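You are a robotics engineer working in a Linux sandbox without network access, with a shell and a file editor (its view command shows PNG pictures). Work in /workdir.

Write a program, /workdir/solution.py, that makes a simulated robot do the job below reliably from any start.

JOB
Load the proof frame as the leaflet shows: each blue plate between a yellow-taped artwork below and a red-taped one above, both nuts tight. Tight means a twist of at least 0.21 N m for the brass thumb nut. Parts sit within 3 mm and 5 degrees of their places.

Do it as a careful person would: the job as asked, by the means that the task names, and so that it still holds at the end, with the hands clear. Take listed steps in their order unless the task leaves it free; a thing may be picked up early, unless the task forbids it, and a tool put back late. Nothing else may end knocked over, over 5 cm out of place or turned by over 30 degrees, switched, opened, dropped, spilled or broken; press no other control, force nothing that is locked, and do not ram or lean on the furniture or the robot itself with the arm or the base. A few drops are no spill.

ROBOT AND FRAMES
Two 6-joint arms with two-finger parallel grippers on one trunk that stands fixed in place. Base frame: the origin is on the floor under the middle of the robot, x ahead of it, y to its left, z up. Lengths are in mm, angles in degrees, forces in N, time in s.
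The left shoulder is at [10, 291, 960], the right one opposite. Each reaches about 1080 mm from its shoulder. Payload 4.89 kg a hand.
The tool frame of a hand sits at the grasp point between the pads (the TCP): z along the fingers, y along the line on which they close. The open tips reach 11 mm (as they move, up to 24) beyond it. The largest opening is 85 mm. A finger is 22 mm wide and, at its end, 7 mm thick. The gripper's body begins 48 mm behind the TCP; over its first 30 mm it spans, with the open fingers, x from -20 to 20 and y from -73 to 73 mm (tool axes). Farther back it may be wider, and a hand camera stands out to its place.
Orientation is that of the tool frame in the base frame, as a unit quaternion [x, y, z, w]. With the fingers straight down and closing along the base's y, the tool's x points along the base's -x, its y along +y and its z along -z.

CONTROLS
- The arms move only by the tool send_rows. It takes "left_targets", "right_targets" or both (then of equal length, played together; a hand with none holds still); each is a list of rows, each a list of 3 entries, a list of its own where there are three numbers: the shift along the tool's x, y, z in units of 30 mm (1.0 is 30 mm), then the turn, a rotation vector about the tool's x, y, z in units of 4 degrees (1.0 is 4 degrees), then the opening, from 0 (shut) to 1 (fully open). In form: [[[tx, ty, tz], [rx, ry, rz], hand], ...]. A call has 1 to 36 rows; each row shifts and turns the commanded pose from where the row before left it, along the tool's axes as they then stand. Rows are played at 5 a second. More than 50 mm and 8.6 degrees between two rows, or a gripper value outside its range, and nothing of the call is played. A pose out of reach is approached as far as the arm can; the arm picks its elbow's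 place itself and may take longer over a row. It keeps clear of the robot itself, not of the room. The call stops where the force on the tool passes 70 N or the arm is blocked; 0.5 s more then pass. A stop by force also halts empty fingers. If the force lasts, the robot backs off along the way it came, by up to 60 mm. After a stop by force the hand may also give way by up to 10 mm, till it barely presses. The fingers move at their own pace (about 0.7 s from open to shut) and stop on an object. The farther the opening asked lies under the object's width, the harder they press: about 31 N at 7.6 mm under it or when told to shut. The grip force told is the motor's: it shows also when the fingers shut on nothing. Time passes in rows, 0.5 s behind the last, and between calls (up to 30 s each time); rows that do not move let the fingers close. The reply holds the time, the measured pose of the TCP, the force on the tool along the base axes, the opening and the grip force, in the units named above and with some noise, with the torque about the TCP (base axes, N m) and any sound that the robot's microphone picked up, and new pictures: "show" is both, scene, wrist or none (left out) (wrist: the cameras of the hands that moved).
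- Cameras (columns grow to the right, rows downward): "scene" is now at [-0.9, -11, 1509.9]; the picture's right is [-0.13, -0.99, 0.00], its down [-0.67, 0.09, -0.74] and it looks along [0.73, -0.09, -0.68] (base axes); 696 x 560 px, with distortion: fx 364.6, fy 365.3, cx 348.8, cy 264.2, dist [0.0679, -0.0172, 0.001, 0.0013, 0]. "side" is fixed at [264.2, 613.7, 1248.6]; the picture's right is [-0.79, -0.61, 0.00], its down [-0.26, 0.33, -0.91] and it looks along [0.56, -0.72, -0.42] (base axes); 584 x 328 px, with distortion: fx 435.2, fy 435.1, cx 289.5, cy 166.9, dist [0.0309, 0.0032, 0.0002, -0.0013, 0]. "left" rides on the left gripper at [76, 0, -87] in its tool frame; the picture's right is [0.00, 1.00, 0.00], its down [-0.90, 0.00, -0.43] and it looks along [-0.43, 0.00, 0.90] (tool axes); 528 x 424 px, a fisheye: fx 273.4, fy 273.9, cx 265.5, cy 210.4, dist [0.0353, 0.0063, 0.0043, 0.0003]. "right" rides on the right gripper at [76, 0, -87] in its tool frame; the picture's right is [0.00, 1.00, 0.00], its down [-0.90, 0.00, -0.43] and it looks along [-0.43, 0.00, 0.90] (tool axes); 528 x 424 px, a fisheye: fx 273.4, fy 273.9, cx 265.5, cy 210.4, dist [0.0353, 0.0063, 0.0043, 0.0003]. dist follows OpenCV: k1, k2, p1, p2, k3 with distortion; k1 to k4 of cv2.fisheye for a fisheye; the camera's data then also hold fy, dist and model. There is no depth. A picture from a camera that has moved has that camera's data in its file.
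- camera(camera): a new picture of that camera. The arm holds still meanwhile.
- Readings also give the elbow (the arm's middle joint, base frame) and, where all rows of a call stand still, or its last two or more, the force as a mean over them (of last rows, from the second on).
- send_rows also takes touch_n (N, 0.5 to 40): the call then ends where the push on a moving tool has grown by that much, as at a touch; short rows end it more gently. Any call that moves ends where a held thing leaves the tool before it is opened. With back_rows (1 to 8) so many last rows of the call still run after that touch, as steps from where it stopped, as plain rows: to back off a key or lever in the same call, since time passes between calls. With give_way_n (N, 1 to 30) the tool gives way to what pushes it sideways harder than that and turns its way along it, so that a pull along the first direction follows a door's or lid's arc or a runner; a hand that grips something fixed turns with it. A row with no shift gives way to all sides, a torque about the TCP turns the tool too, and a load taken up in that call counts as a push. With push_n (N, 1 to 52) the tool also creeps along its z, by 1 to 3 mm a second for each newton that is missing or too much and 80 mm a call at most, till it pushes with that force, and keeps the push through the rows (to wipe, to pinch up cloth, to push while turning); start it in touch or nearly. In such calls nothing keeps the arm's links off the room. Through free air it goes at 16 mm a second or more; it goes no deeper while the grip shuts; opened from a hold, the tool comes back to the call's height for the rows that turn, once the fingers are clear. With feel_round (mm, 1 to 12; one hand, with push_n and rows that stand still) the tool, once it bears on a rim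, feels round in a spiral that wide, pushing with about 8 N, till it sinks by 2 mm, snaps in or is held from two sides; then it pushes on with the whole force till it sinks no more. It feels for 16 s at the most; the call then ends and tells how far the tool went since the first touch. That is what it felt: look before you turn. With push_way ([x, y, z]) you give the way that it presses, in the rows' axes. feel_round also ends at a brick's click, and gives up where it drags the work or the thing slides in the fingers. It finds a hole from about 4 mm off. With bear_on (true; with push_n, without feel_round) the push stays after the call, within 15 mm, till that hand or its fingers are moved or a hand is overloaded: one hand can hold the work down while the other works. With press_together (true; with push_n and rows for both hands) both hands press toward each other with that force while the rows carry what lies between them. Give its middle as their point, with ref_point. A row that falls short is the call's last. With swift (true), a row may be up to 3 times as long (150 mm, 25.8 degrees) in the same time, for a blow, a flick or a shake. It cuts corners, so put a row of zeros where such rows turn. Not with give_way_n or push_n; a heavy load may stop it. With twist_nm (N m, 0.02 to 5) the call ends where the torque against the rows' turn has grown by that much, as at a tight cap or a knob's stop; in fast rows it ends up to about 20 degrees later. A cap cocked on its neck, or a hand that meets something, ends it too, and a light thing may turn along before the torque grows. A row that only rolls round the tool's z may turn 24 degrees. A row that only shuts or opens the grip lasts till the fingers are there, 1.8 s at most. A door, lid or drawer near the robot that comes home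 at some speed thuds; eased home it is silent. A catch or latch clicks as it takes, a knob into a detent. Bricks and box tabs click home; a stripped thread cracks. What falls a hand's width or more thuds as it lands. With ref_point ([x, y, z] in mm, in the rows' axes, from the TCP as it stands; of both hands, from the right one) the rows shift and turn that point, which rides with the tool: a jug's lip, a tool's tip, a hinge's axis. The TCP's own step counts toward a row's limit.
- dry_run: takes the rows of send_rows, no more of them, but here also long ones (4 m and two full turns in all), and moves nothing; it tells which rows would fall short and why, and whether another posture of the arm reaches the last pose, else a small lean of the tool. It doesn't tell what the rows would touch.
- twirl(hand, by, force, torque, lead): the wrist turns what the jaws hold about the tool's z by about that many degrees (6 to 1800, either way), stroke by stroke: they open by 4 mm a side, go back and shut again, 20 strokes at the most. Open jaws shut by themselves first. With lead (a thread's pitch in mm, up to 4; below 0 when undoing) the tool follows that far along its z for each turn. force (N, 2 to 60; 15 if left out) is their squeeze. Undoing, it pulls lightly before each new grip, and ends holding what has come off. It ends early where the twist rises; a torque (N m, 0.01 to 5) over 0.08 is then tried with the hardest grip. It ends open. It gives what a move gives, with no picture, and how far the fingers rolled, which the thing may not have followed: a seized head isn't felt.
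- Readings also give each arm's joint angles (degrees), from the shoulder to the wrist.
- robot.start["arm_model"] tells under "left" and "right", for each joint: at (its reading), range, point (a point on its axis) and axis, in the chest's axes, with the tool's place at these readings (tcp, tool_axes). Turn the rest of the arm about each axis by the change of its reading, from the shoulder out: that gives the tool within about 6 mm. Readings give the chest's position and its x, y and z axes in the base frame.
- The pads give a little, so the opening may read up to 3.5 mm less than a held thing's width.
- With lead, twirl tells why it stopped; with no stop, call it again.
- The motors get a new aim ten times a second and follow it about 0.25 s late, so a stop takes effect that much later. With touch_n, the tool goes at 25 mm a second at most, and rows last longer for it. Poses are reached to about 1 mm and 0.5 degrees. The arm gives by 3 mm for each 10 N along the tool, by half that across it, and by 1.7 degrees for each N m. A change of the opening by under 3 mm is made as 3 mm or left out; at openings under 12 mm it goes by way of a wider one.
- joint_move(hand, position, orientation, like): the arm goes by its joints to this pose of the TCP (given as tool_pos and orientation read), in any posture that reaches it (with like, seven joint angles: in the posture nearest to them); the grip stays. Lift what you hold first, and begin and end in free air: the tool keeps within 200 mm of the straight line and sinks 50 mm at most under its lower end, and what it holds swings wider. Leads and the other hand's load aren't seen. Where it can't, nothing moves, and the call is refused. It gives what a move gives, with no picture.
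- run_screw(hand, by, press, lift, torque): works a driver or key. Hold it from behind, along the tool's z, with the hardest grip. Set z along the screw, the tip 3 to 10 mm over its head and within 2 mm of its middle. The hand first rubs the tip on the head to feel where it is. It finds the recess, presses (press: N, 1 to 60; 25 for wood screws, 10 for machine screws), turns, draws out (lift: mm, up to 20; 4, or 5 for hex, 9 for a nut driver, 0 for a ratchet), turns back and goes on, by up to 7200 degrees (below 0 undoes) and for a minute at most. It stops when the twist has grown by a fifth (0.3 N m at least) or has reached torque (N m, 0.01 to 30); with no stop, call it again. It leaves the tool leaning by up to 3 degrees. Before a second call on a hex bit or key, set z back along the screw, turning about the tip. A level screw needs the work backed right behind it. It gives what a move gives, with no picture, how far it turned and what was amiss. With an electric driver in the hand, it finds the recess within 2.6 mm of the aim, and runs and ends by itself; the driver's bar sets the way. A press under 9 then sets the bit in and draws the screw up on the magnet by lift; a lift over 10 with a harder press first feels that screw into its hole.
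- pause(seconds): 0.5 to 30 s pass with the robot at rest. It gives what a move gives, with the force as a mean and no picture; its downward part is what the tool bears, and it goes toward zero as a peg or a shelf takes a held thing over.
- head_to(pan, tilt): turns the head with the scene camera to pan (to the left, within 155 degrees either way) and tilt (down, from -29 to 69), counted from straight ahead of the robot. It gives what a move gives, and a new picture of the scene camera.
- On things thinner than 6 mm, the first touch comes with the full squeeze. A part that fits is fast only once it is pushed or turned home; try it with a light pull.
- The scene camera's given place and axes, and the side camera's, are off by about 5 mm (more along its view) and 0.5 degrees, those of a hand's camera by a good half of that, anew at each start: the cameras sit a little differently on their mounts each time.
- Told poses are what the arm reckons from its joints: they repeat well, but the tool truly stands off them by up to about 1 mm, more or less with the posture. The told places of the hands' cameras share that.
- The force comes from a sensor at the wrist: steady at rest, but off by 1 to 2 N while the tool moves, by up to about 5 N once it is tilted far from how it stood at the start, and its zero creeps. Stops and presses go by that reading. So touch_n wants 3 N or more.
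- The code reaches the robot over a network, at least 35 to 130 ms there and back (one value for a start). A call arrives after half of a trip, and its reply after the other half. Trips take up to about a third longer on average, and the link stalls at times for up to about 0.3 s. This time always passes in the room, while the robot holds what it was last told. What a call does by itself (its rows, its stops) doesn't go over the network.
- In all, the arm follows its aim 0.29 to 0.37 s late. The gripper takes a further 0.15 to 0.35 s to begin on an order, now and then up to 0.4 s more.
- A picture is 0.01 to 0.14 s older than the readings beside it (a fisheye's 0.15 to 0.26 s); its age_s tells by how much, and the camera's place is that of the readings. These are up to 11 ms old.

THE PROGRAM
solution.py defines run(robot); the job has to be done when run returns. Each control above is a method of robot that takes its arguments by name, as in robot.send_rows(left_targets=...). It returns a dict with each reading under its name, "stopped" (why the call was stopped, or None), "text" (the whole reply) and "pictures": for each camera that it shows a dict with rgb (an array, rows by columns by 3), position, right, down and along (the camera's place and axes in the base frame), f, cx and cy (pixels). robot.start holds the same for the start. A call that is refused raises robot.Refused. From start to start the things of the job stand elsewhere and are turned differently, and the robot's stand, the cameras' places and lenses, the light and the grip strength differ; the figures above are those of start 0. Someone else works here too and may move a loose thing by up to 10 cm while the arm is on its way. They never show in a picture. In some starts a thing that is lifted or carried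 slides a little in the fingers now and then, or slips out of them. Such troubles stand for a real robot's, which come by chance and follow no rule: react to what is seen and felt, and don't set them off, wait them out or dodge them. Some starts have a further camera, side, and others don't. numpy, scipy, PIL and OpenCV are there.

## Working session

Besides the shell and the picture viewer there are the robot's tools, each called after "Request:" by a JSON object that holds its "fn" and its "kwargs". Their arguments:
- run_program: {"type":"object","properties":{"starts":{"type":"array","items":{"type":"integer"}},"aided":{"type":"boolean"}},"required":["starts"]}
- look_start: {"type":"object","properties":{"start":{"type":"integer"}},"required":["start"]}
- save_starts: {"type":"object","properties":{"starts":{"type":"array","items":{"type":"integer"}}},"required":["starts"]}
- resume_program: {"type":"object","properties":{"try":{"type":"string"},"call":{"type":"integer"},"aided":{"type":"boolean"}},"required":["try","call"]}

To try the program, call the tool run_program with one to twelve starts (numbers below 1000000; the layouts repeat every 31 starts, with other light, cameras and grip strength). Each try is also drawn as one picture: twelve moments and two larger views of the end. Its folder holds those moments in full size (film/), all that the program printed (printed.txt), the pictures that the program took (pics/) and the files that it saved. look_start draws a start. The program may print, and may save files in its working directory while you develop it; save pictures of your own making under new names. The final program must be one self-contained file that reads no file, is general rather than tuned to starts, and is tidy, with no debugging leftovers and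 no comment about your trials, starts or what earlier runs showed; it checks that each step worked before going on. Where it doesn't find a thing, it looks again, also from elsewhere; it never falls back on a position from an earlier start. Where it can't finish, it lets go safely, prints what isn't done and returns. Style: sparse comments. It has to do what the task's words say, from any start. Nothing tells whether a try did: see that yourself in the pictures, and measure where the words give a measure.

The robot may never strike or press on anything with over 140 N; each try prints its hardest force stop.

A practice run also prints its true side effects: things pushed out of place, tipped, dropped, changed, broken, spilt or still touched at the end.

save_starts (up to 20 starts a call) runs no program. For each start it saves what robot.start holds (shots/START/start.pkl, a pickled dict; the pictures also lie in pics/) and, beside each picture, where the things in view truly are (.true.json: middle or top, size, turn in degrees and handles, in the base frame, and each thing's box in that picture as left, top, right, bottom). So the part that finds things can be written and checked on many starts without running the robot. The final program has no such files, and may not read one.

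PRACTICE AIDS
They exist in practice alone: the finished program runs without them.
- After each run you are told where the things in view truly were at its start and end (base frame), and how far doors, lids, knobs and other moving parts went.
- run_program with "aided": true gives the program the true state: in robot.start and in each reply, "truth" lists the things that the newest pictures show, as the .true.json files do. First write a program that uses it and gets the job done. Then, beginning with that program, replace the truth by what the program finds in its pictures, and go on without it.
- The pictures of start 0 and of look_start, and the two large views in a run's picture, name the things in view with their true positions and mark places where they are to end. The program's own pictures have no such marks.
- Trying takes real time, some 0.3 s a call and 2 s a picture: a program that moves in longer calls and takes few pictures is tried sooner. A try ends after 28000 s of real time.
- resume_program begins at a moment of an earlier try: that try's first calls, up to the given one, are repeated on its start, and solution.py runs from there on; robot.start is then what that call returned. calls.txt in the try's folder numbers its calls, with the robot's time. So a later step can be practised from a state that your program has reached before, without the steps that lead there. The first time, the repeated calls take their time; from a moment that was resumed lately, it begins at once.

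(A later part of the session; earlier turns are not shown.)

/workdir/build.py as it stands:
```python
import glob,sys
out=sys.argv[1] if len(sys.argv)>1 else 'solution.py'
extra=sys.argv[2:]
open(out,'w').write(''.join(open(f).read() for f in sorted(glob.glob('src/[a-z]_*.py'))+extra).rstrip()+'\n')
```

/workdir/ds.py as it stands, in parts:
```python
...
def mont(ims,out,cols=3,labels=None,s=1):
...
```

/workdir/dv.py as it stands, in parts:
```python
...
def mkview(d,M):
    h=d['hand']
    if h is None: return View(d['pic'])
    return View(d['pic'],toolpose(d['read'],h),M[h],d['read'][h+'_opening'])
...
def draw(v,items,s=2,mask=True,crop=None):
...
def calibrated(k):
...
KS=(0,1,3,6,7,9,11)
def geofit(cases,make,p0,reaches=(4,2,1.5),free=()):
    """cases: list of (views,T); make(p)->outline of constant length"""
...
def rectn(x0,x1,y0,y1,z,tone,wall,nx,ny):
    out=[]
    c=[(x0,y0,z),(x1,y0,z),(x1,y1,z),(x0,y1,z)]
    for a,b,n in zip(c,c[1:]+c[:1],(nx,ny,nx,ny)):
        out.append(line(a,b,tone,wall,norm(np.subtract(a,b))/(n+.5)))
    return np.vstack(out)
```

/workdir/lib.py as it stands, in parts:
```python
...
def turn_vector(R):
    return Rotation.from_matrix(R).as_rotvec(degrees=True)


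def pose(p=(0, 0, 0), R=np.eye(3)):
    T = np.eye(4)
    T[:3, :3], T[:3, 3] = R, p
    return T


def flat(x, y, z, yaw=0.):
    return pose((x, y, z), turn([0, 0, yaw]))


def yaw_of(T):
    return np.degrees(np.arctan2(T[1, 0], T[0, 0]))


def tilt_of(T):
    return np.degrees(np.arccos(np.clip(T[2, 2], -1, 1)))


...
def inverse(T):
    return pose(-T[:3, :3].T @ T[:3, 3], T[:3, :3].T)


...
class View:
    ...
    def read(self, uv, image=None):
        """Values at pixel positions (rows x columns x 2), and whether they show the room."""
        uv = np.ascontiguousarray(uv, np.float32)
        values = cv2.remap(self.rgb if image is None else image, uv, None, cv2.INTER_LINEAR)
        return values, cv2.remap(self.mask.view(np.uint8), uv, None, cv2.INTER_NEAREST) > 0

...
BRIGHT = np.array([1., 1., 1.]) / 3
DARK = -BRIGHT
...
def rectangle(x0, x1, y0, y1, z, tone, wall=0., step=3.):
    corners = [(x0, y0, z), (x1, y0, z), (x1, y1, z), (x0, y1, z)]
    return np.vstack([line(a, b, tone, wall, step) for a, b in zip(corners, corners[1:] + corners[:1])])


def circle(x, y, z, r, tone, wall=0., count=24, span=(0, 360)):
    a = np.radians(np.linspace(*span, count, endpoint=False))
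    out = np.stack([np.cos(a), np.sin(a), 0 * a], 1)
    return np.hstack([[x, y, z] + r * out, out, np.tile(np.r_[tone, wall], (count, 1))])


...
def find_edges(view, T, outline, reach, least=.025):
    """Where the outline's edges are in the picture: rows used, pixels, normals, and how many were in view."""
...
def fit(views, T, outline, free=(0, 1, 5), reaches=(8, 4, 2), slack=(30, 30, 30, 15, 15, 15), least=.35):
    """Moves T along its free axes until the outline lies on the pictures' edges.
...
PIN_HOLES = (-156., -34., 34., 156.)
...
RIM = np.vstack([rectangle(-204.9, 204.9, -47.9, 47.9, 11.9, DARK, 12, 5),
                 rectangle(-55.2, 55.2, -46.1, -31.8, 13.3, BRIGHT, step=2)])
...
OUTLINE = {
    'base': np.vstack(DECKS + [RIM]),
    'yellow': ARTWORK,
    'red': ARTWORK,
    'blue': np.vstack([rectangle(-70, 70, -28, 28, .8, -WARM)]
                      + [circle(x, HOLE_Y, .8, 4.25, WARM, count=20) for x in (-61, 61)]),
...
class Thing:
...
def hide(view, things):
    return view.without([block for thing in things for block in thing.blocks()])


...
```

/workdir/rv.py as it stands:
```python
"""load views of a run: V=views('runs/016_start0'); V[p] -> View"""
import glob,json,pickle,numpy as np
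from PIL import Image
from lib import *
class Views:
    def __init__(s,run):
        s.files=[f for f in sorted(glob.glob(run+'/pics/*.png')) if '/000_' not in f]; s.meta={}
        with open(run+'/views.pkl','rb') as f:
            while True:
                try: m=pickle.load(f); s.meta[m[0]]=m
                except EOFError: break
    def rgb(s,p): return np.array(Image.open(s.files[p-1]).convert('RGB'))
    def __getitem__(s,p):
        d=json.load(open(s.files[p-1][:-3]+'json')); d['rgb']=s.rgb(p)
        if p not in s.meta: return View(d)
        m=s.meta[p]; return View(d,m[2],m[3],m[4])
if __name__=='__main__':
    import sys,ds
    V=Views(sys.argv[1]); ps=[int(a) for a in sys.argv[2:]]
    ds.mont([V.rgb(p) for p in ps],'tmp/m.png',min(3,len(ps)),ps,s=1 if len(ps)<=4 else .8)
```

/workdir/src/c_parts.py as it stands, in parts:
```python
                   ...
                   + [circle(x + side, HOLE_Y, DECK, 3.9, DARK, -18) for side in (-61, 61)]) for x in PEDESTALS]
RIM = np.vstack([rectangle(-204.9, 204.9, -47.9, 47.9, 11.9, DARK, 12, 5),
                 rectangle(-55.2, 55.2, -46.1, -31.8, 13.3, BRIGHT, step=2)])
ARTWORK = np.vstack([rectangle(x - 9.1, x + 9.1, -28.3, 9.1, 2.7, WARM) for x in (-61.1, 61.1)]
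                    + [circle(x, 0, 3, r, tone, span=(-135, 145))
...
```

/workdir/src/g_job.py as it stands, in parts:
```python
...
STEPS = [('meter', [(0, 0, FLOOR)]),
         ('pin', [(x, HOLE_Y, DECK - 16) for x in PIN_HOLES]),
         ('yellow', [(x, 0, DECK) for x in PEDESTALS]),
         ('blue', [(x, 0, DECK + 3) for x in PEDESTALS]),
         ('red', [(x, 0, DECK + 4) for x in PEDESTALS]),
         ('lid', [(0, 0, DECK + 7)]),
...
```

Request:
{"fn": "run_program", "kwargs": {"starts": [0,1]}}

```text
start 0: the program ran to its end; ended at 913 s after 320 calls; force stops 0; side effects: none; picture: runs/016_start0/film.png
truly, at the start (base frame, mm): proof frame base middle [812.0, -187.0, 771.0], turned -85.0 degrees; yellow-taped lower artwork middle [696.0, 200.0, 755.0], turned -92.0 degrees; red-taped upper artwork middle [925.0, 184.0, 755.0], turned -91.0 degrees; small blue test plate middle [812.0, 167.0, 754.0], turned -94.0 degrees; register pin middle [700.0, 27.0, 757.0], turned -90.0 degrees; register pin middle [700.0, -18.0, 757.0], turned -90.0 degrees; yellow-taped lower artwork middle [908.0, -485.0, 755.0], turned -89.0 degrees; red-taped upper artwork middle [821.0, -502.0, 755.0], turned -88.0 degrees; small blue test plate middle [723.0, -485.0, 754.0], turned -90.0 degrees; register pin middle [700.0, -63.0, 757.0], turned -90.0 degrees; register pin middle [700.0, -108.0, 757.0], turned -90.0 degrees; orange light meter middle [658.0, -408.0, 750.0], turned -165.0 degrees; clear pressure lid middle [940.0, -150.0, 758.0], turned -90.0 degrees; brass thumb nut middle [680.0, -185.0, 747.0], turned 160.0 degrees; brass thumb nut middle [686.0, -337.0, 747.0], turned -113.0 degrees
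truly, at the end (base frame, mm): proof frame base middle [812.0, -187.0, 771.0], turned -85.0 degrees; yellow-taped lower artwork middle [803.0, -92.0, 770.0], turned -85.0 degrees; red-taped upper artwork middle [803.0, -92.0, 774.0], turned -85.0 degrees; small blue test plate middle [803.0, -92.0, 772.0], turned -85.0 degrees; register pin middle [813.0, -30.0, 770.0], turned -160.0 degrees; register pin middle [824.0, -151.0, 770.0], turned -40.0 degrees; yellow-taped lower artwork middle [820.0, -281.0, 770.0], turned -85.0 degrees; red-taped upper artwork middle [820.0, -281.0, 774.0], turned -85.0 degrees; small blue test plate middle [820.0, -281.0, 772.0], turned -85.0 degrees; register pin middle [831.0, -219.0, 770.0], turned -130.0 degrees; register pin middle [841.0, -341.0, 770.0], turned -10.0 degrees; orange light meter middle [812.0, -187.0, 763.0], turned 140.0 degrees; clear pressure lid middle [812.0, -187.0, 780.0], turned -85.0 degrees; brass thumb nut middle [795.0, -5.0, 792.0], turned 155.0 degrees; brass thumb nut middle [828.0, -368.0, 792.0], turned -122.0 degrees; red mesh tin middle [755.0, 690.0, 749.0], turned -90.0 degrees
The frame is loaded and both nuts are tight.

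start 1: the program ran to its end; ended at 844 s after 457 calls; force stops 0; side effects: none; picture: runs/016_start1/film.png
truly, at the start (base frame, mm): proof frame base middle [811.0, -115.0, 771.0], turned 88.0 degrees; yellow-taped lower artwork middle [672.0, 204.0, 755.0], turned -87.0 degrees; red-taped upper artwork middle [905.0, 185.0, 755.0], turned -90.0 degrees; small blue test plate middle [813.0, 206.0, 754.0], turned -90.0 degrees; register pin middle [700.0, 27.0, 757.0], turned -90.0 degrees; register pin middle [700.0, -18.0, 757.0], turned -90.0 degrees; yellow-taped lower artwork middle [894.0, -501.0, 755.0], turned -85.0 degrees; red-taped upper artwork middle [805.0, -485.0, 755.0], turned -90.0 degrees; small blue test plate middle [725.0, -466.0, 754.0], turned -92.0 degrees; register pin middle [700.0, -63.0, 757.0], turned -90.0 degrees; register pin middle [700.0, -108.0, 757.0], turned -90.0 degrees; orange light meter middle [649.0, -81.0, 750.0], turned -91.0 degrees; clear pressure lid middle [940.0, -150.0, 758.0], turned -90.0 degrees; brass thumb nut middle [674.0, -280.0, 747.0], turned -61.0 degrees; brass thumb nut middle [708.0, -357.0, 747.0], turned -88.0 degrees
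truly, at the end (base frame, mm): proof frame base middle [811.0, -114.0, 771.0], turned 88.0 degrees; yellow-taped lower artwork middle [815.0, -20.0, 770.0], turned 88.0 degrees; red-taped upper artwork middle [815.0, -19.0, 774.0], turned 88.0 degrees; small blue test plate middle [815.0, -19.0, 772.0], turned 88.0 degrees; register pin middle [800.0, 42.0, 770.0], turned -17.0 degrees; register pin middle [796.0, -80.0, 770.0], turned -137.0 degrees; yellow-taped lower artwork middle [808.0, -209.0, 770.0], turned 88.0 degrees; red-taped upper artwork middle [808.0, -210.0, 774.0], turned 88.0 degrees; small blue test plate middle [808.0, -210.0, 772.0], turned 88.0 degrees; register pin middle [794.0, -148.0, 770.0], turned -47.0 degrees; register pin middle [789.0, -270.0, 770.0], turned -2.0 degrees; orange light meter middle [811.0, -114.0, 763.0], turned -8.0 degrees; clear pressure lid middle [811.0, -115.0, 780.0], turned 88.0 degrees; brass thumb nut middle [674.0, -280.0, 747.0], turned -61.0 degrees; brass thumb nut middle [804.0, -296.0, 799.0], turned -88.0 degrees; red mesh tin middle [755.0, 690.0, 749.0], turned -90.0 degrees
Trying again: something is in the way at the light meter
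Trying again: the blue plate is not where it was
Trying again: the frame is not where it was
Trying again: the frame is not where it was
Trying again: the frame is not where it was
Trying again: the frame is not where it was
Trying again: the frame is not where it was
Trying again: the thumb nut is not in its seat
Trying again: the thumb nut is not where it was
Trying again: a thumb nut is nowhere in sight
Stopped: a thumb nut would not go into its seat
Not done: thumb nuts, tightening the nuts
```

```bash
cd /workdir && sed -n '/plan lid/,$p' runs/016_start0/log.txt | cut -c1-200 ; echo; grep -n -B6 -A3 TROUBLE runs/016_start1/log.txt | cut -c1-210 | head -120
```

```text
[234 p56 446s] plan lid [ 939.9 -149.5  753.6] y90.1 t0.0 -> right c16 [ 939.9 -150.8  770.5] y-90 l[ 0. -6.] o70 hold[-1.3  0.  16.8] goal [ 811.9 -186.2  775.6] y-84.8 t0.0
[238 p58 453s]   base True [ 812.2 -186.2  739.6] y-84.8 t0.0
[238 p58 453s]   refit lid [ 939.9 -149.6  753.6] y90.0 t0.0 d [-0.1  0.   0. ] [ 0.   0.  -0.1] 0.95
[238 p58 453s] plan lid [ 939.9 -149.6  753.6] y-90.0 t0.0 -> right c15 [ 939.9 -151.   770.5] y-90 l[ 0. -6.] o70 hold[ 1.3  0.  16.8] goal [ 812.2 -186.2  775.6] y-84.8 t0.0
[245 p59 467s]   took lid op 55.9 hold [ 1.3  0.  16.9]
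[248 p60 471s]   base True [ 812.1 -186.3  739.6] y-84.9 t0.0
[250 p60 476s]     send_rows {'touch_n': 4.5} [812.4, -187.6, 793.1] F [-0.5, 0.2, -1.2] op 55.9 stopped in row 16 (right hand): the force on the tool changed by as much as was asked; the commanded po
[250 p60 476s]   insert True err [0.1 0.2 0.6] [0.2 0.2 0. ]
[254 p61 484s]   lies_right lid True [ 0.5 -0.1 -0.4]
[254 p61 484s] plan nut [ 687.1 -336.3  739.6] y0.0 t0.0 -> right c0 [ 687.1 -336.3  767.7] y0 l[-0. -0.] o46 hold[ 0.  0. 28.] goal [ 828.4 -367.6  792.1] y5.1 t0.0
[257 p62 488s]   refit nut [ 686.3 -336.4  739.6] y0.0 t0.0 d [-0.8 -0.2  0. ] [0. 0. 0.] 0.9
[257 p62 488s] plan nut [ 686.3 -336.4  739.6] y0.0 t0.0 -> right c0 [ 686.3 -336.4  767.7] y0 l[-0. -0.] o46 hold[ 0.  0. 28.] goal [ 828.4 -367.6  792.1] y5.1 t0.0
[265 p63 500s]   took nut op 28.7 hold [ 0.   0.  28.3]
[267 p64 502s]   base True [ 811.4 -186.2  739.6] y-84.8 t0.0
[269 p64 508s]     send_rows {'touch_n': 4.5} [828.0, -367.8, 819.6] F [0.3, 0.4, 1.3] op 28.7 stopped in row 17 (right hand): the force on the tool changed by as much as was asked; the commanded pose
[269 p64 508s]   insert True err [-0.4 -0.3 -0.8] [-0.2 -0.1 -0.1]
[272 p65 511s]   refit nut [ 827.7 -367.9  792.1] y-84.8 t0.0 d [ 0.4 -0.3  0. ] [0. 0. 0.] 0.8
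[272 p65 511s]   lies_right nut True [ 0.4 -0.3  0. ]
[272 p65 511s] plan nut [ 680.  -185.3  740.2] y0.0 t0.0 -> right c0 [ 680.  -185.3  768.3] y0 l[-0. -0.] o46 hold[ 0.  0. 28.] goal [794.8  -4.9 792.1] y5.2 t0.0
[275 p66 515s]   refit nut [ 679.7 -184.8  739.6] y0.0 t0.0 d [-0.3  0.5  0. ] [0. 0. 0.] 0.92
[275 p66 515s] plan nut [ 679.7 -184.8  739.6] y0.0 t0.0 -> right c0 [ 679.7 -184.8  767.7] y0 l[-0. -0.] o46 hold[ 0.  0. 28.] goal [794.8  -4.9 792.1] y5.2 t0.0
[283 p67 528s]   took nut op 28.4 hold [-0.5  0.  28. ]
[285 p68 531s]   base True [ 811.6 -186.7  739.6] y-84.8 t0.0
[287 p68 536s]     send_rows {'touch_n': 4.5} [793.9, -5.5, 819.4] F [0.2, 0.0, 1.5] op 28.1 stopped in row 16 (right hand): the force on the tool changed by as much as was asked; the commanded pose n
[287 p68 536s]   insert True err [-0.5 -0.5 -0.7] [0.  0.2 0. ]
[290 p69 540s]   refit nut [794.6  -5.7 792.1] y-84.8 t0.0 d [ 0.2 -0.6  0. ] [0. 0. 0.] 0.82
[290 p69 540s]   lies_right nut True [ 0.2 -0.6  0. ]
[292 p70 541s]   base True [ 811.3 -186.7  739.6] y-84.8 t0.0
[295 p70 610s]     twirl {'hand': 'right', 'by': 1080, 'lead': 1.25, 'torque': 0.2} [795.1, -4.5, 818.2] F [0.1, -0.6, 1.2] op 43.2 None 1030.0
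[296 p70 675s]     twirl {'hand': 'right', 'by': 1080, 'lead': 1.25, 'torque': 0.2} [795.0, -5.6, 815.2] F [-0.5, -0.2, 1.0] op 42.3 None 900.0
[297 p70 711s]     twirl {'hand': 'right', 'by': 1080, 'lead': 1.25, 'torque': 0.2} [795.0, -5.4, 815.0] F [0.1, -0.6, 0.8] op 42.3 the twist at the wrist rose to the torque asked for 227.0
[302 p70 721s]   wrench 0.321 z 815.1
[306 p71 727s]   base True [ 811.5 -186.6  739.6] y-84.8 t0.0
[309 p71 796s]     twirl {'hand': 'right', 'by': 1080, 'lead': 1.25, 'torque': 0.2} [828.3, -368.0, 816.0] F [0.1, -0.1, 0.2] op 42.3 None 1060.0
[310 p71 860s]     twirl {'hand': 'right', 'by': 1080, 'lead': 1.25, 'torque': 0.2} [829.0, -367.7, 814.7] F [0.0, -0.7, 0.5] op 42.3 None 900.0
[311 p71 895s]     twirl {'hand': 'right', 'by': 1080, 'lead': 1.25, 'torque': 0.2} [828.1, -367.9, 814.5] F [-0.1, -0.2, -0.1] op 42.3 the twist at the wrist rose to the torque asked for 202.0
[316 p71 905s]   wrench 0.340 z 814.7
[320 p71 913s] end 1701 cpu 28

8-[32 p15 68s] calibrated left [ 75.8   1.7 -86.3] base [ 810.4 -114.5  739.9] y88.0 t0.0
9-[36 p17 76s] survey holder [699.4 -39.1 739. ] y90.1 t0.0; stand [ 940.1 -150.   739. ] y-90.1 t0.0; leaflet [ 988.1 -150.1  739. ] y-90.1 t54.0; rack [ 805.4 -485.1  739. ] y-0.1 t0.0; rack [804.6 184.6 739.
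10-[36 p17 76s] plan meter [648.9 -81.2 739.9] y0.0 t0.0 -> right c10 [648.9 -81.2 774.2] y0 l[-0. -0.] o50 hold[ 0.   0.  34.3] goal [ 810.4 -114.5  752.4] y88.0 t0.0
11-[40 p18 86s]   refit meter [648.1 -80.1 739. ] y0.0 t0.0 d [-0.8  1.1  0. ] [0. 0. 0.] 0.97
12-[40 p18 86s] plan meter [648.1 -80.1 739. ] y0.0 t0.0 -> right c4 [648.1 -80.1 773.3] y0 l[-0. -0.] o50 hold[ 0.   0.  34.3] goal [ 810.4 -114.5  751.5] y88.0 t0.0
13-[44 p18 93s]     send_rows {'touch_n': 5} [648.5, -80.3, 781.6] F [-0.2, -0.5, 0.3] op 49.2 stopped in row 9 (right hand): the force on the tool changed by as much as was asked; the commanded pose now l 
14:[44 p18 93s] TROUBLE something is in the way at the light meter
15-[44 p18 93s] RECOVER
16-[47 p19 96s]   find meter ['[ 661.1 -107.9  739. ] y0.0 t0.0 s0.95']
17-[47 p19 96s]   refit meter [655.9 -82.9 739. ] y0.0 t0.0 d [ 7.8 -2.8  0. ] [0. 0. 0.] 0.0
--
98-[187 p46 362s]     send_rows {'touch_n': 4.5} [807.1, -206.7, 792.4] F [-0.2, -0.1, -0.8] op 56.0 stopped in row 15 (right hand): the force on the tool changed by as much as was asked; the commanded pose now
99-[187 p46 362s]   insert True err [ 0.  -0.4  5.2] [-0.1 -0.1 -0.1]
100-[190 p47 366s]   refit blue [ 807.2 -209.1  771.5] y87.8 t0.4 d [-0.1 -0.5  0.5] [-0.4  0.2 -0. ] 0.82
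101-[190 p47 366s]   lies_right blue True [-0.1 -0.5  0.5]
102-[190 p47 366s] plan blue [817.6 214.9 747.6] y-90.7 t0.3 -> left c34 [817.5 199.9 761.4] y-91 l[-0. -0.] o70 hold[15.1  0.  13.7] goal [813.9 -19.1 771. ] y87.8 t0.0
103-[194 p48 378s]   refit blue [814.4 219.3 760.6] y-90.3 t19.8 d [-4.3 -3.2 13.1] [-20.    0.1   0.4] 0.52
104:[194 p48 378s] TROUBLE the blue plate is not where it was
105-[194 p48 378s] RECOVER
106-[197 p49 382s]   find blue ['[812.4 206.1 753.3] y-90.2 t0.3 s1.00']
107-[197 p49 382s]   find red ['[905.3 185.  753.4] y-90.3 t0.6 s1.00']
--
158-[286 p68 570s]   refit nut [ 707.6 -356.1  739. ] y0.0 t0.0 d [-0.   0.7  0. ] [0. 0. 0.] 0.96
159-[286 p68 570s] plan nut [ 707.6 -356.1  739. ] y0.0 t0.0 -> right c0 [ 707.6 -356.1  767.1] y0 l[-0. -0.] o46 hold[ 0.  0. 28.] goal [ 803.7 -295.9  791.5] y-2.1 t0.0
160-[294 p69 582s]   took nut op 28.8 hold [ 0.2  0.  27.7]
161-[296 p70 584s]   base False [ 810.3 -114.   739. ] y87.9 t0.0
162-[298 p71 587s]   base False [ 810.3 -114.   739. ] y87.9 t0.0
163-[300 p72 590s]   base False [ 810.3 -114.   739. ] y87.9 t0.0
164:[300 p72 590s] TROUBLE the frame is not where it was
165-[300 p72 590s] RECOVER
166-[300 p72 590s] SET ASIDE
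167-[303 p72 600s]     send_rows {'touch_n': 4} [715.2, -294.4, 766.6] F [-0.7, 0.1, -0.8] op 28.8 stopped in row 20 (right hand): the force on the tool changed by as much as was asked; the commanded pose now  
--
170-[311 p74 610s]   refit nut [ 715.1 -294.4  739. ] y0.0 t0.0 d [-0.5  0.3  0. ] [0. 0. 0.] 0.94
171-[311 p74 610s] plan nut [ 715.1 -294.4  739. ] y0.0 t0.0 -> right c0 [ 715.1 -294.4  767.1] y0 l[-0. -0.] o46 hold[ 0.  0. 28.] goal [ 803.7 -295.9  791.5] y-2.1 t0.0
172-[319 p75 622s]   took nut op 28.8 hold [ 0.4  0.  27.7]
173-[321 p76 624s]   base False [ 810.3 -114.   739. ] y87.9 t0.0
174-[323 p77 627s]   base False [ 810.3 -114.   739. ] y87.9 t0.0
175-[325 p78 630s]   base False [ 810.3 -114.   739. ] y87.9 t0.0
176:[325 p78 630s] TROUBLE the frame is not where it was
177-[325 p78 630s] RECOVER
178-[325 p78 630s] SET ASIDE
179-[328 p78 640s]     send_rows {'touch_n': 4} [714.7, -294.0, 766.5] F [-0.6, 0.9, 0.4] op 28.8 stopped in row 20 (right hand): the force on the tool changed by as much as was asked; the commanded pose now  
--
182-[336 p80 650s]   refit nut [ 714.4 -294.4  739. ] y0.0 t0.0 d [-0.2  0.1  0. ] [0. 0. 0.] 0.9
183-[336 p80 650s] plan nut [ 714.4 -294.4  739. ] y0.0 t0.0 -> right c0 [ 714.4 -294.4  767.1] y0 l[-0. -0.] o46 hold[ 0.  0. 28.] goal [ 803.7 -295.9  791.5] y-2.1 t0.0
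184-[344 p81 662s]   took nut op 28.8 hold [ 0.   0.  28.3]
185-[346 p82 664s]   base False [ 810.3 -114.   739. ] y87.9 t0.0
186-[348 p83 666s]   base False [ 810.3 -114.   739. ] y87.9 t0.0
187-[350 p84 669s]   base False [ 810.3 -114.   739. ] y87.9 t0.0
188:[350 p84 669s] TROUBLE the frame is not where it was
189-[350 p84 669s] RECOVER
190-[350 p84 669s] SET ASIDE
191-[353 p84 680s]     send_rows {'touch_n': 4} [715.2, -294.7, 767.3] F [0.0, 1.0, -0.5] op 28.8 stopped in row 20 (right hand): the force on the tool changed by as much as was asked; the commanded pose now  
--
194-[361 p86 689s]   refit nut [ 715.3 -294.7  739. ] y0.0 t0.0 d [-0.   0.1  0. ] [0. 0. 0.] 0.96
195-[361 p86 689s] plan nut [ 715.3 -294.7  739. ] y0.0 t0.0 -> right c0 [ 715.3 -294.7  767.1] y0 l[-0. -0.] o46 hold[ 0.  0. 28.] goal [ 803.7 -295.9  791.5] y-2.1 t0.0
196-[369 p87 701s]   took nut op 28.8 hold [-0.2  0.  27.8]
197-[371 p88 704s]   base False [ 810.3 -114.   739. ] y87.9 t0.0
198-[373 p89 707s]   base False [ 810.3 -114.   739. ] y87.9 t0.0
199-[375 p90 709s]   base False [ 810.3 -114.   739. ] y87.9 t0.0
200:[375 p90 709s] TROUBLE the frame is not where it was
201-[375 p90 709s] RECOVER
202-[375 p90 709s] SET ASIDE
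203-[378 p90 720s]     send_rows {'touch_n': 4} [714.3, -294.2, 766.7] F [-0.6, 0.1, 0.2] op 28.8 stopped in row 20 (right hand): the force on the tool changed by as much as was asked; the commanded pose now  
--
206-[386 p92 729s]   refit nut [ 714.4 -294.3  739. ] y0.0 t0.0 d [0.4 0.5 0. ] [0. 0. 0.] 0.94
207-[386 p92 729s] plan nut [ 714.4 -294.3  739. ] y0.0 t0.0 -> right c0 [ 714.4 -294.3  767.1] y0 l[-0. -0.] o46 hold[ 0.  0. 28.] goal [ 803.7 -295.9  791.5] y-2.1 t0.0
208-[394 p93 741s]   took nut op 28.8 hold [-0.1  0.  28.2]
209-[396 p94 743s]   base False [ 810.3 -114.   739. ] y87.9 t0.0
210-[398 p95 746s]   base False [ 810.3 -114.   739. ] y87.9 t0.0
211-[400 p96 749s]   base False [ 810.3 -114.   739. ] y87.9 t0.0
212:[400 p96 749s] TROUBLE the frame is not where it was
213-[400 p96 749s] RECOVER
214-[400 p96 749s] SET ASIDE
215-[403 p96 759s]     send_rows {'touch_n': 4} [714.0, -294.3, 767.0] F [-0.6, 0.3, 0.3] op 28.8 stopped in row 20 (right hand): the force on the tool changed by as much as was asked; the commanded pose now  
--
223-[423 p101 786s]   find base ['[ 814.4 -114.1  739. ] y88.1 t0.0 s0.45']
224-[426 p101 794s]     send_rows {'touch_n': 4.5} [808.3, -295.9, 828.3] F [0.0, 0.9, 0.0] op 28.8 stopped in row 13 (right hand): the force on the tool changed by as much as was asked; the commanded pose now 
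225-[427 p101 801s]     send_rows {'push_n': 9, 'feel_round': 3.5} [803.4, -295.6, 818.8] F [-0.2, 0.8, 0.7] op 28.8 stopped in row 6 (right hand): it sank and bears again, or is held from two sides; the comman
226-[427 p101 801s]   insert True err [-0.1  0.3 -1. ] [ 0.  -0.1  0.1]
227-[430 p102 804s]   refit nut [ 803.1 -295.4  791.5] y88.1 t0.0 d [0.4 5.3 0. ] [0. 0. 0.] 0.78
228-[430 p102 804s]   lies_right nut False [0.4 5.3 0. ]
229:[430 p102 804s] TROUBLE the thumb nut is not in its seat
230-[430 p102 804s] RECOVER
231-[432 p103 806s]   find nut ['[ 674.8 -279.2  739. ] y0.0 t0.0 s0.92']
232-[432 p103 806s]   refit nut [ 803.2 -296.1  791.5] y88.1 t0.0 d [-0.7 -0.2  0. ] [0. 0. 0.] 0.82
233-[432 p103 806s] plan nut [ 803.1 -295.4  791.5] y88.1 t0.0 -> right c0 [ 803.1 -295.4  819.6] y-2 l[-0. -0.] o46 hold[ 0.  0. 28.] goal [ 808.4 -296.   791.5] y88.1 t0.0
234-[434 p104 809s]   refit nut [ 807.6 -296.2  739. ] y88.1 t0.0 d [-0.7 -4.5  0. ] [0. 0. 0.] 0.04
235:[434 p104 809s] TROUBLE the thumb nut is not where it was
236-[434 p104 809s] RECOVER
237-[436 p105 810s]   find nut ['[ 674.7 -279.6  739. ] y0.0 t0.0 s0.85']
238-[436 p105 810s] SWEEP ('nut', array([ 803.1, -295.4,  791.5]))
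239-[438 p106 812s]   find nut ['[ 674.6 -279.6  739. ] y0.0 t0.0 s0.98']
240-[440 p107 814s]   find nut ['[ 674.5 -279.7  739. ] y0.0 t0.0 s0.98']
241-[442 p108 816s]   refit nut [ 675.3 -279.3  739. ] y0.0 t0.0 d [0.8 0.3 0. ] [0. 0. 0.] 0.0
242-[446 p110 821s]   find nut ['[ 674.2 -279.6  739. ] y0.0 t0.0 s0.94']
243-[448 p111 823s]   find nut ['[ 674.6 -279.6  739. ] y0.0 t0.0 s1.00']
244:[453 p113 833s] TROUBLE a thumb nut is nowhere in sight
245-[453 p113 833s] RECOVER
246-[455 p114 836s]   find nut ['[ 674.2 -280.1  739.9] y0.0 t0.0 s0.98']
247:[455 p114 836s] TROUBLE a thumb nut would not go into its seat
248-[457 p114 844s] end 1043 cpu 42
```

```bash
cd /workdir && cat > t3.py <<'E'
from dv import *
from rv import Views
V=Views('runs/016_start1'); B=flat(810.3,-114,739,87.9)
placed=[Thing(k,B@pose(p)) for k,ps in STEPS[:-1] for p in ps]
ims=[]
for p in (70,71,102):
    v=V[p]; m=V.meta[p]; th=placed+([Thing(m[5],m[2]@inverse(m[6]))] if m[5] else [])
    v=hide(v,th); O=OUTLINE['base']; used,uv,n,seen=find_edges(v,B,O,4)
    print(p,used.sum(),seen,len(O))
    ims.append(draw(v,[(B,O[used])],1))
ds.mont(ims,'tmp/m.png',3)
E
python t3.py
```

```text
70 14 14 668
71 10 10 668
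102 20 20 668
```

View /workdir/tmp/m.png

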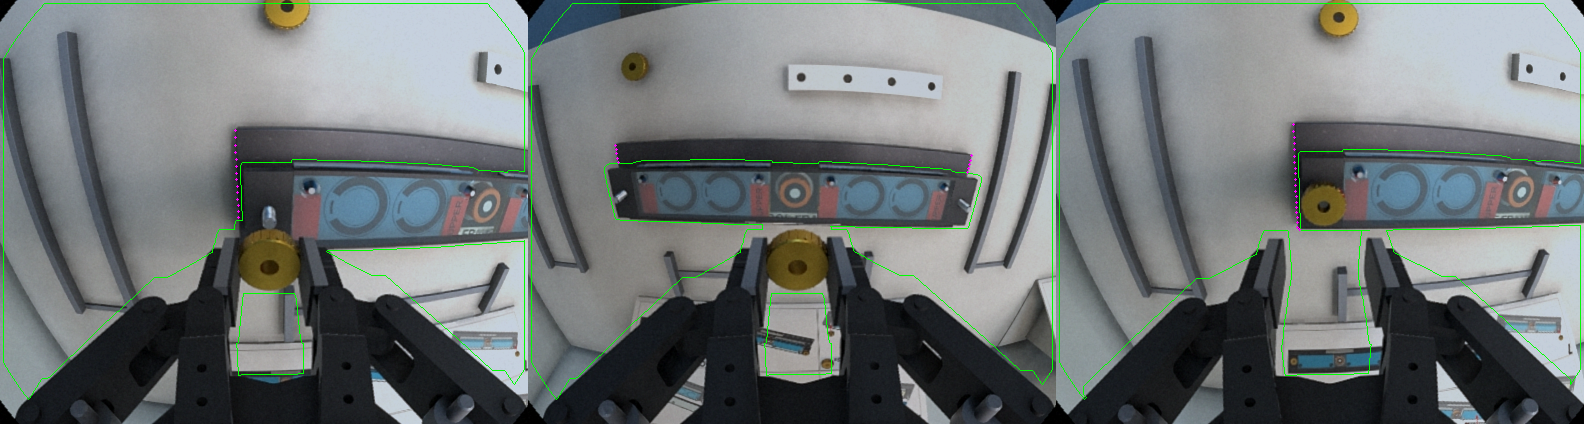

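```bash
cd /workdir && cat > t3.py <<'E'
from dv import *
from rv import Views
cases=[]
for k in KS:
    D,M,B=calibrated(k)
    for d in D:
        if d['tag']=='cal': cases.append(([mkview(d,M)],B[d['hand']]))
p,_=geofit(cases,lambda p:rectn(-p[0],p[0],-p[1],p[1],p[2],DARK,-12,80,20),(205,48,.3),(3,2,2))
for (V,T) in cases[::5]:
    O=rectangle(-p[0],p[0],-p[1],p[1],p[2],DARK,-12,5); T2,sh=fit(V,T,np.vstack([O,RIM[:-100]]),reaches=(4,2),slack=(1,1,1,.3,.3,.3),least=.12)
    print((inverse(T)@T2)[:2,3].round(1),round(yaw_of(inverse(T)@T2),2),round(sh,2),end='; ')
E
python t3.py
```

```text
geo [203.85  47.41   1.89] rms 0.233 n 3117
[-0.1 -0. ] 0.06 0.92; [-0.1 -0. ] 0.01 0.93; [ 0.2 -0. ] 0.05 0.93; [-0.2  0.3] 0.12 0.88; [ 0.3 -0.1] 0.03 0.92; [-0.1  0.1] -0.01 0.95; [-0.2 -0.1] -0.01 0.83; [ 0.3 -0.1] -0.05 0.91; [0.1 0. ] -0.0 0.94; [0.2 0. ] 0.01 0.95; [-0.3  0.1] -0.04 1.0; [-0.1 -0.3] -0.15 0.89; [0.2 0.1] 0.04 0.92; [0.2 0. ] 0.05 0.95; [-0.1 -0.1] -0.05 0.94; [-0.1 -0.3] 0.06 0.96; [-0.1  0. ] 0.01 0.94; 
```

```bash
cd /workdir && python - <<'E'
s=open('src/c_parts.py').read()
s=s.replace("""RIM = np.vstack([rectangle(-204.9, 204.9, -47.9, 47.9, 11.9, DARK, 12, 5),
""","""RIM = np.vstack([rectangle(-204.9, 204.9, -47.9, 47.9, 11.9, DARK, 12, 5),
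                 rectangle(-203.9, 203.9, -47.4, 47.4, 1.9, DARK, -10, 5),
""")
open('src/c_parts.py','w').write(s)
E
python rv.py runs/016_start0 57 58 59 60 61 19
```

```text
(no output)
```

View /workdir/tmp/m.png

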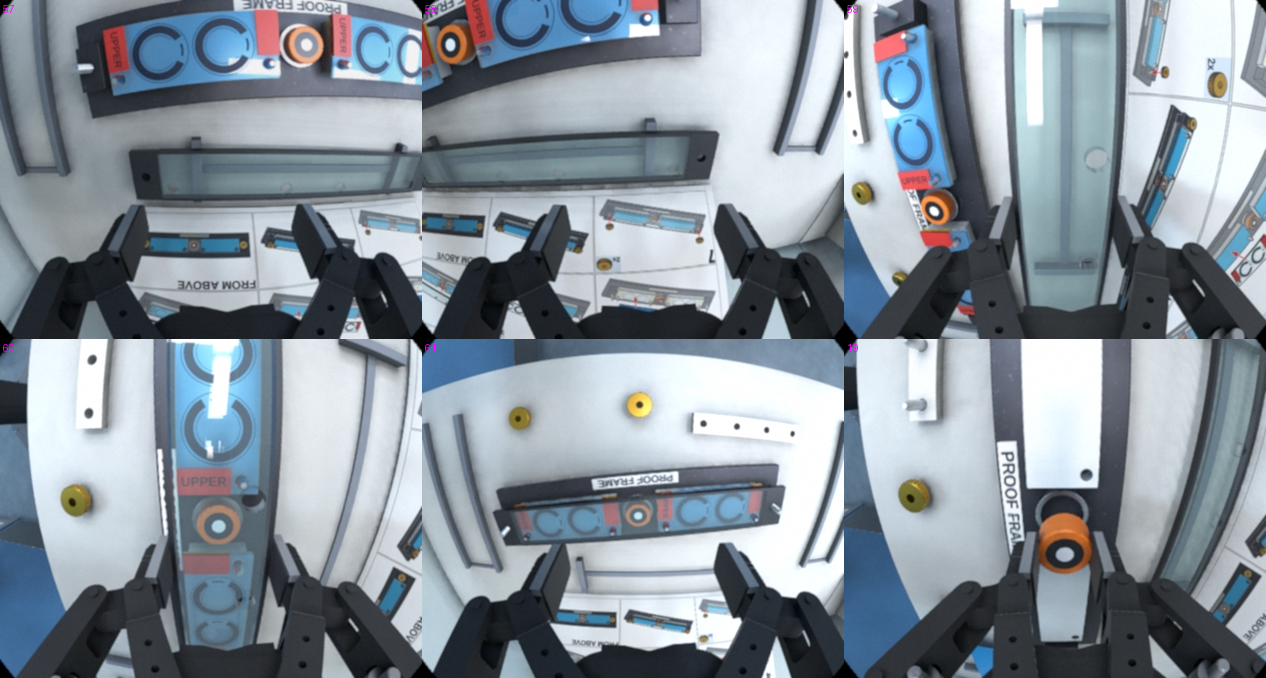

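```bash
cd /workdir && cat > t3.py <<'E'
from dv import *
from rv import Views
cases=[]
for run in ('runs/016_start0','runs/016_start1'):
    V=Views(run)
    for p,m in V.meta.items():
        if m[5] in ('nut','meter') and p<76:
            T=m[2]@inverse(m[6]); v=V[p]
            o=[]
            for free,sl in (((0,1,2),(9,9,9,5,5,5)),((0,1,2,3,4),(9,9,9,8,8,8))):
                T2,sh=fit([v],T,OUTLINE[m[5]],free,(16,8,4,2),sl); d=inverse(m[2])@T2; d0=inverse(m[2])@T
                o.append(f'{(d-d0)[:3,3].round(1)} tilt{tilt_of(inverse(T)@T2):.1f} s{sh:.2f}')
            print(p,m[5],*o)
        if m[5]=='lid': cases.append(([V[p]],m[2]@inverse(m[6])))
p,_=geofit(cases[::2],lambda p:np.vstack([circle(x,p[1],8,p[2],BRIGHT,count=24) for x in (-p[0],p[0])]),(34,16,6),(6,4,2))
O=np.vstack([OUTLINE['lid']]+[circle(x,16,8,p[2],BRIGHT,count=30) for x in PIN_HOLES])
for V,T in cases:
    T2,sh=fit(V,T,O,(0,2,3,4),(8,4,2),least=.1); d=inverse(T)@T2; print(d[:3,3],turn_vector(d[:3,:3]),sh)
ds.mont([draw(V[0],[(T,O)],1.5,False) for V,T in cases[::2]],'tmp/m.png',2)
E
python t3.py
```

```text
18 meter [-0.4  0.2  0.5] tilt0.0 s1.00 [-0.5  0.2  0.5] tilt0.2 s1.00
19 meter [ 0.5  0.1 -0.3] tilt0.0 s1.00 [ 0.8  0.1 -0.4] tilt1.0 s1.00
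63 nut [-0.4  0.2  0.5] tilt0.0 s1.00 [-0.6  0.2  0.6] tilt0.6 s1.00
64 nut [0.1 0.1 0.6] tilt0.0 s0.88 [ 1.6  0.1 -0.8] tilt3.2 s1.00
67 nut [-1.7  0.3  2.5] tilt0.0 s1.00 [-1.2  0.2  2.1] tilt0.9 s1.00
68 nut [-0.4  0.1  1.3] tilt0.0 s0.91 [ 1.3  0.  -0.4] tilt3.2 s1.00
21 meter [ 0.2  0.2 -0.8] tilt0.0 s1.00 [ 0.2  0.2 -0.8] tilt0.2 s1.00
22 meter [ 0.3  0.1 -0.8] tilt0.0 s1.00 [ 0.3  0.1 -0.8] tilt0.0 s1.00
69 nut [0.  0.2 0.1] tilt0.0 s1.00 [ 0.3  0.2 -0.2] tilt0.7 s1.00
70 nut [ 0.6  0.1 -0.6] tilt0.0 s0.97 [ 1.2  0.3 -1.2] tilt1.4 s0.97
71 nut [-0.1  0.2  0.2] tilt0.0 s1.00 [ 0.2  0.2 -0.1] tilt0.7 s1.00
72 nut [ 0.3  0.2 -0.3] tilt0.0 s1.00 [ 0.4  0.1 -0.4] tilt0.2 s1.00
75 nut [ 0.5  0.1 -0.5] tilt0.0 s1.00 [ 1.  0. -1.] tilt1.3 s1.00
geo [34.98 16.82  6.53] rms 0.753 n 85
[0.55 0.   1.57] [-9.86 -0.07 -0.  ] 0.6119402985074627
[-0.38  0.   -0.14] [ 0.26 -0.02 -0.  ] 0.417910447761194
[-2.3  0.   3.5] [-13.6    0.14  -0.  ] 0.6707317073170732
[-1.86  0.    2.72] [-2.15 -0.69  0.  ] 0.5158730158730159
[-0.96  0.    1.77] [-8.15  0.2   0.  ] 0.4806201550387597
```

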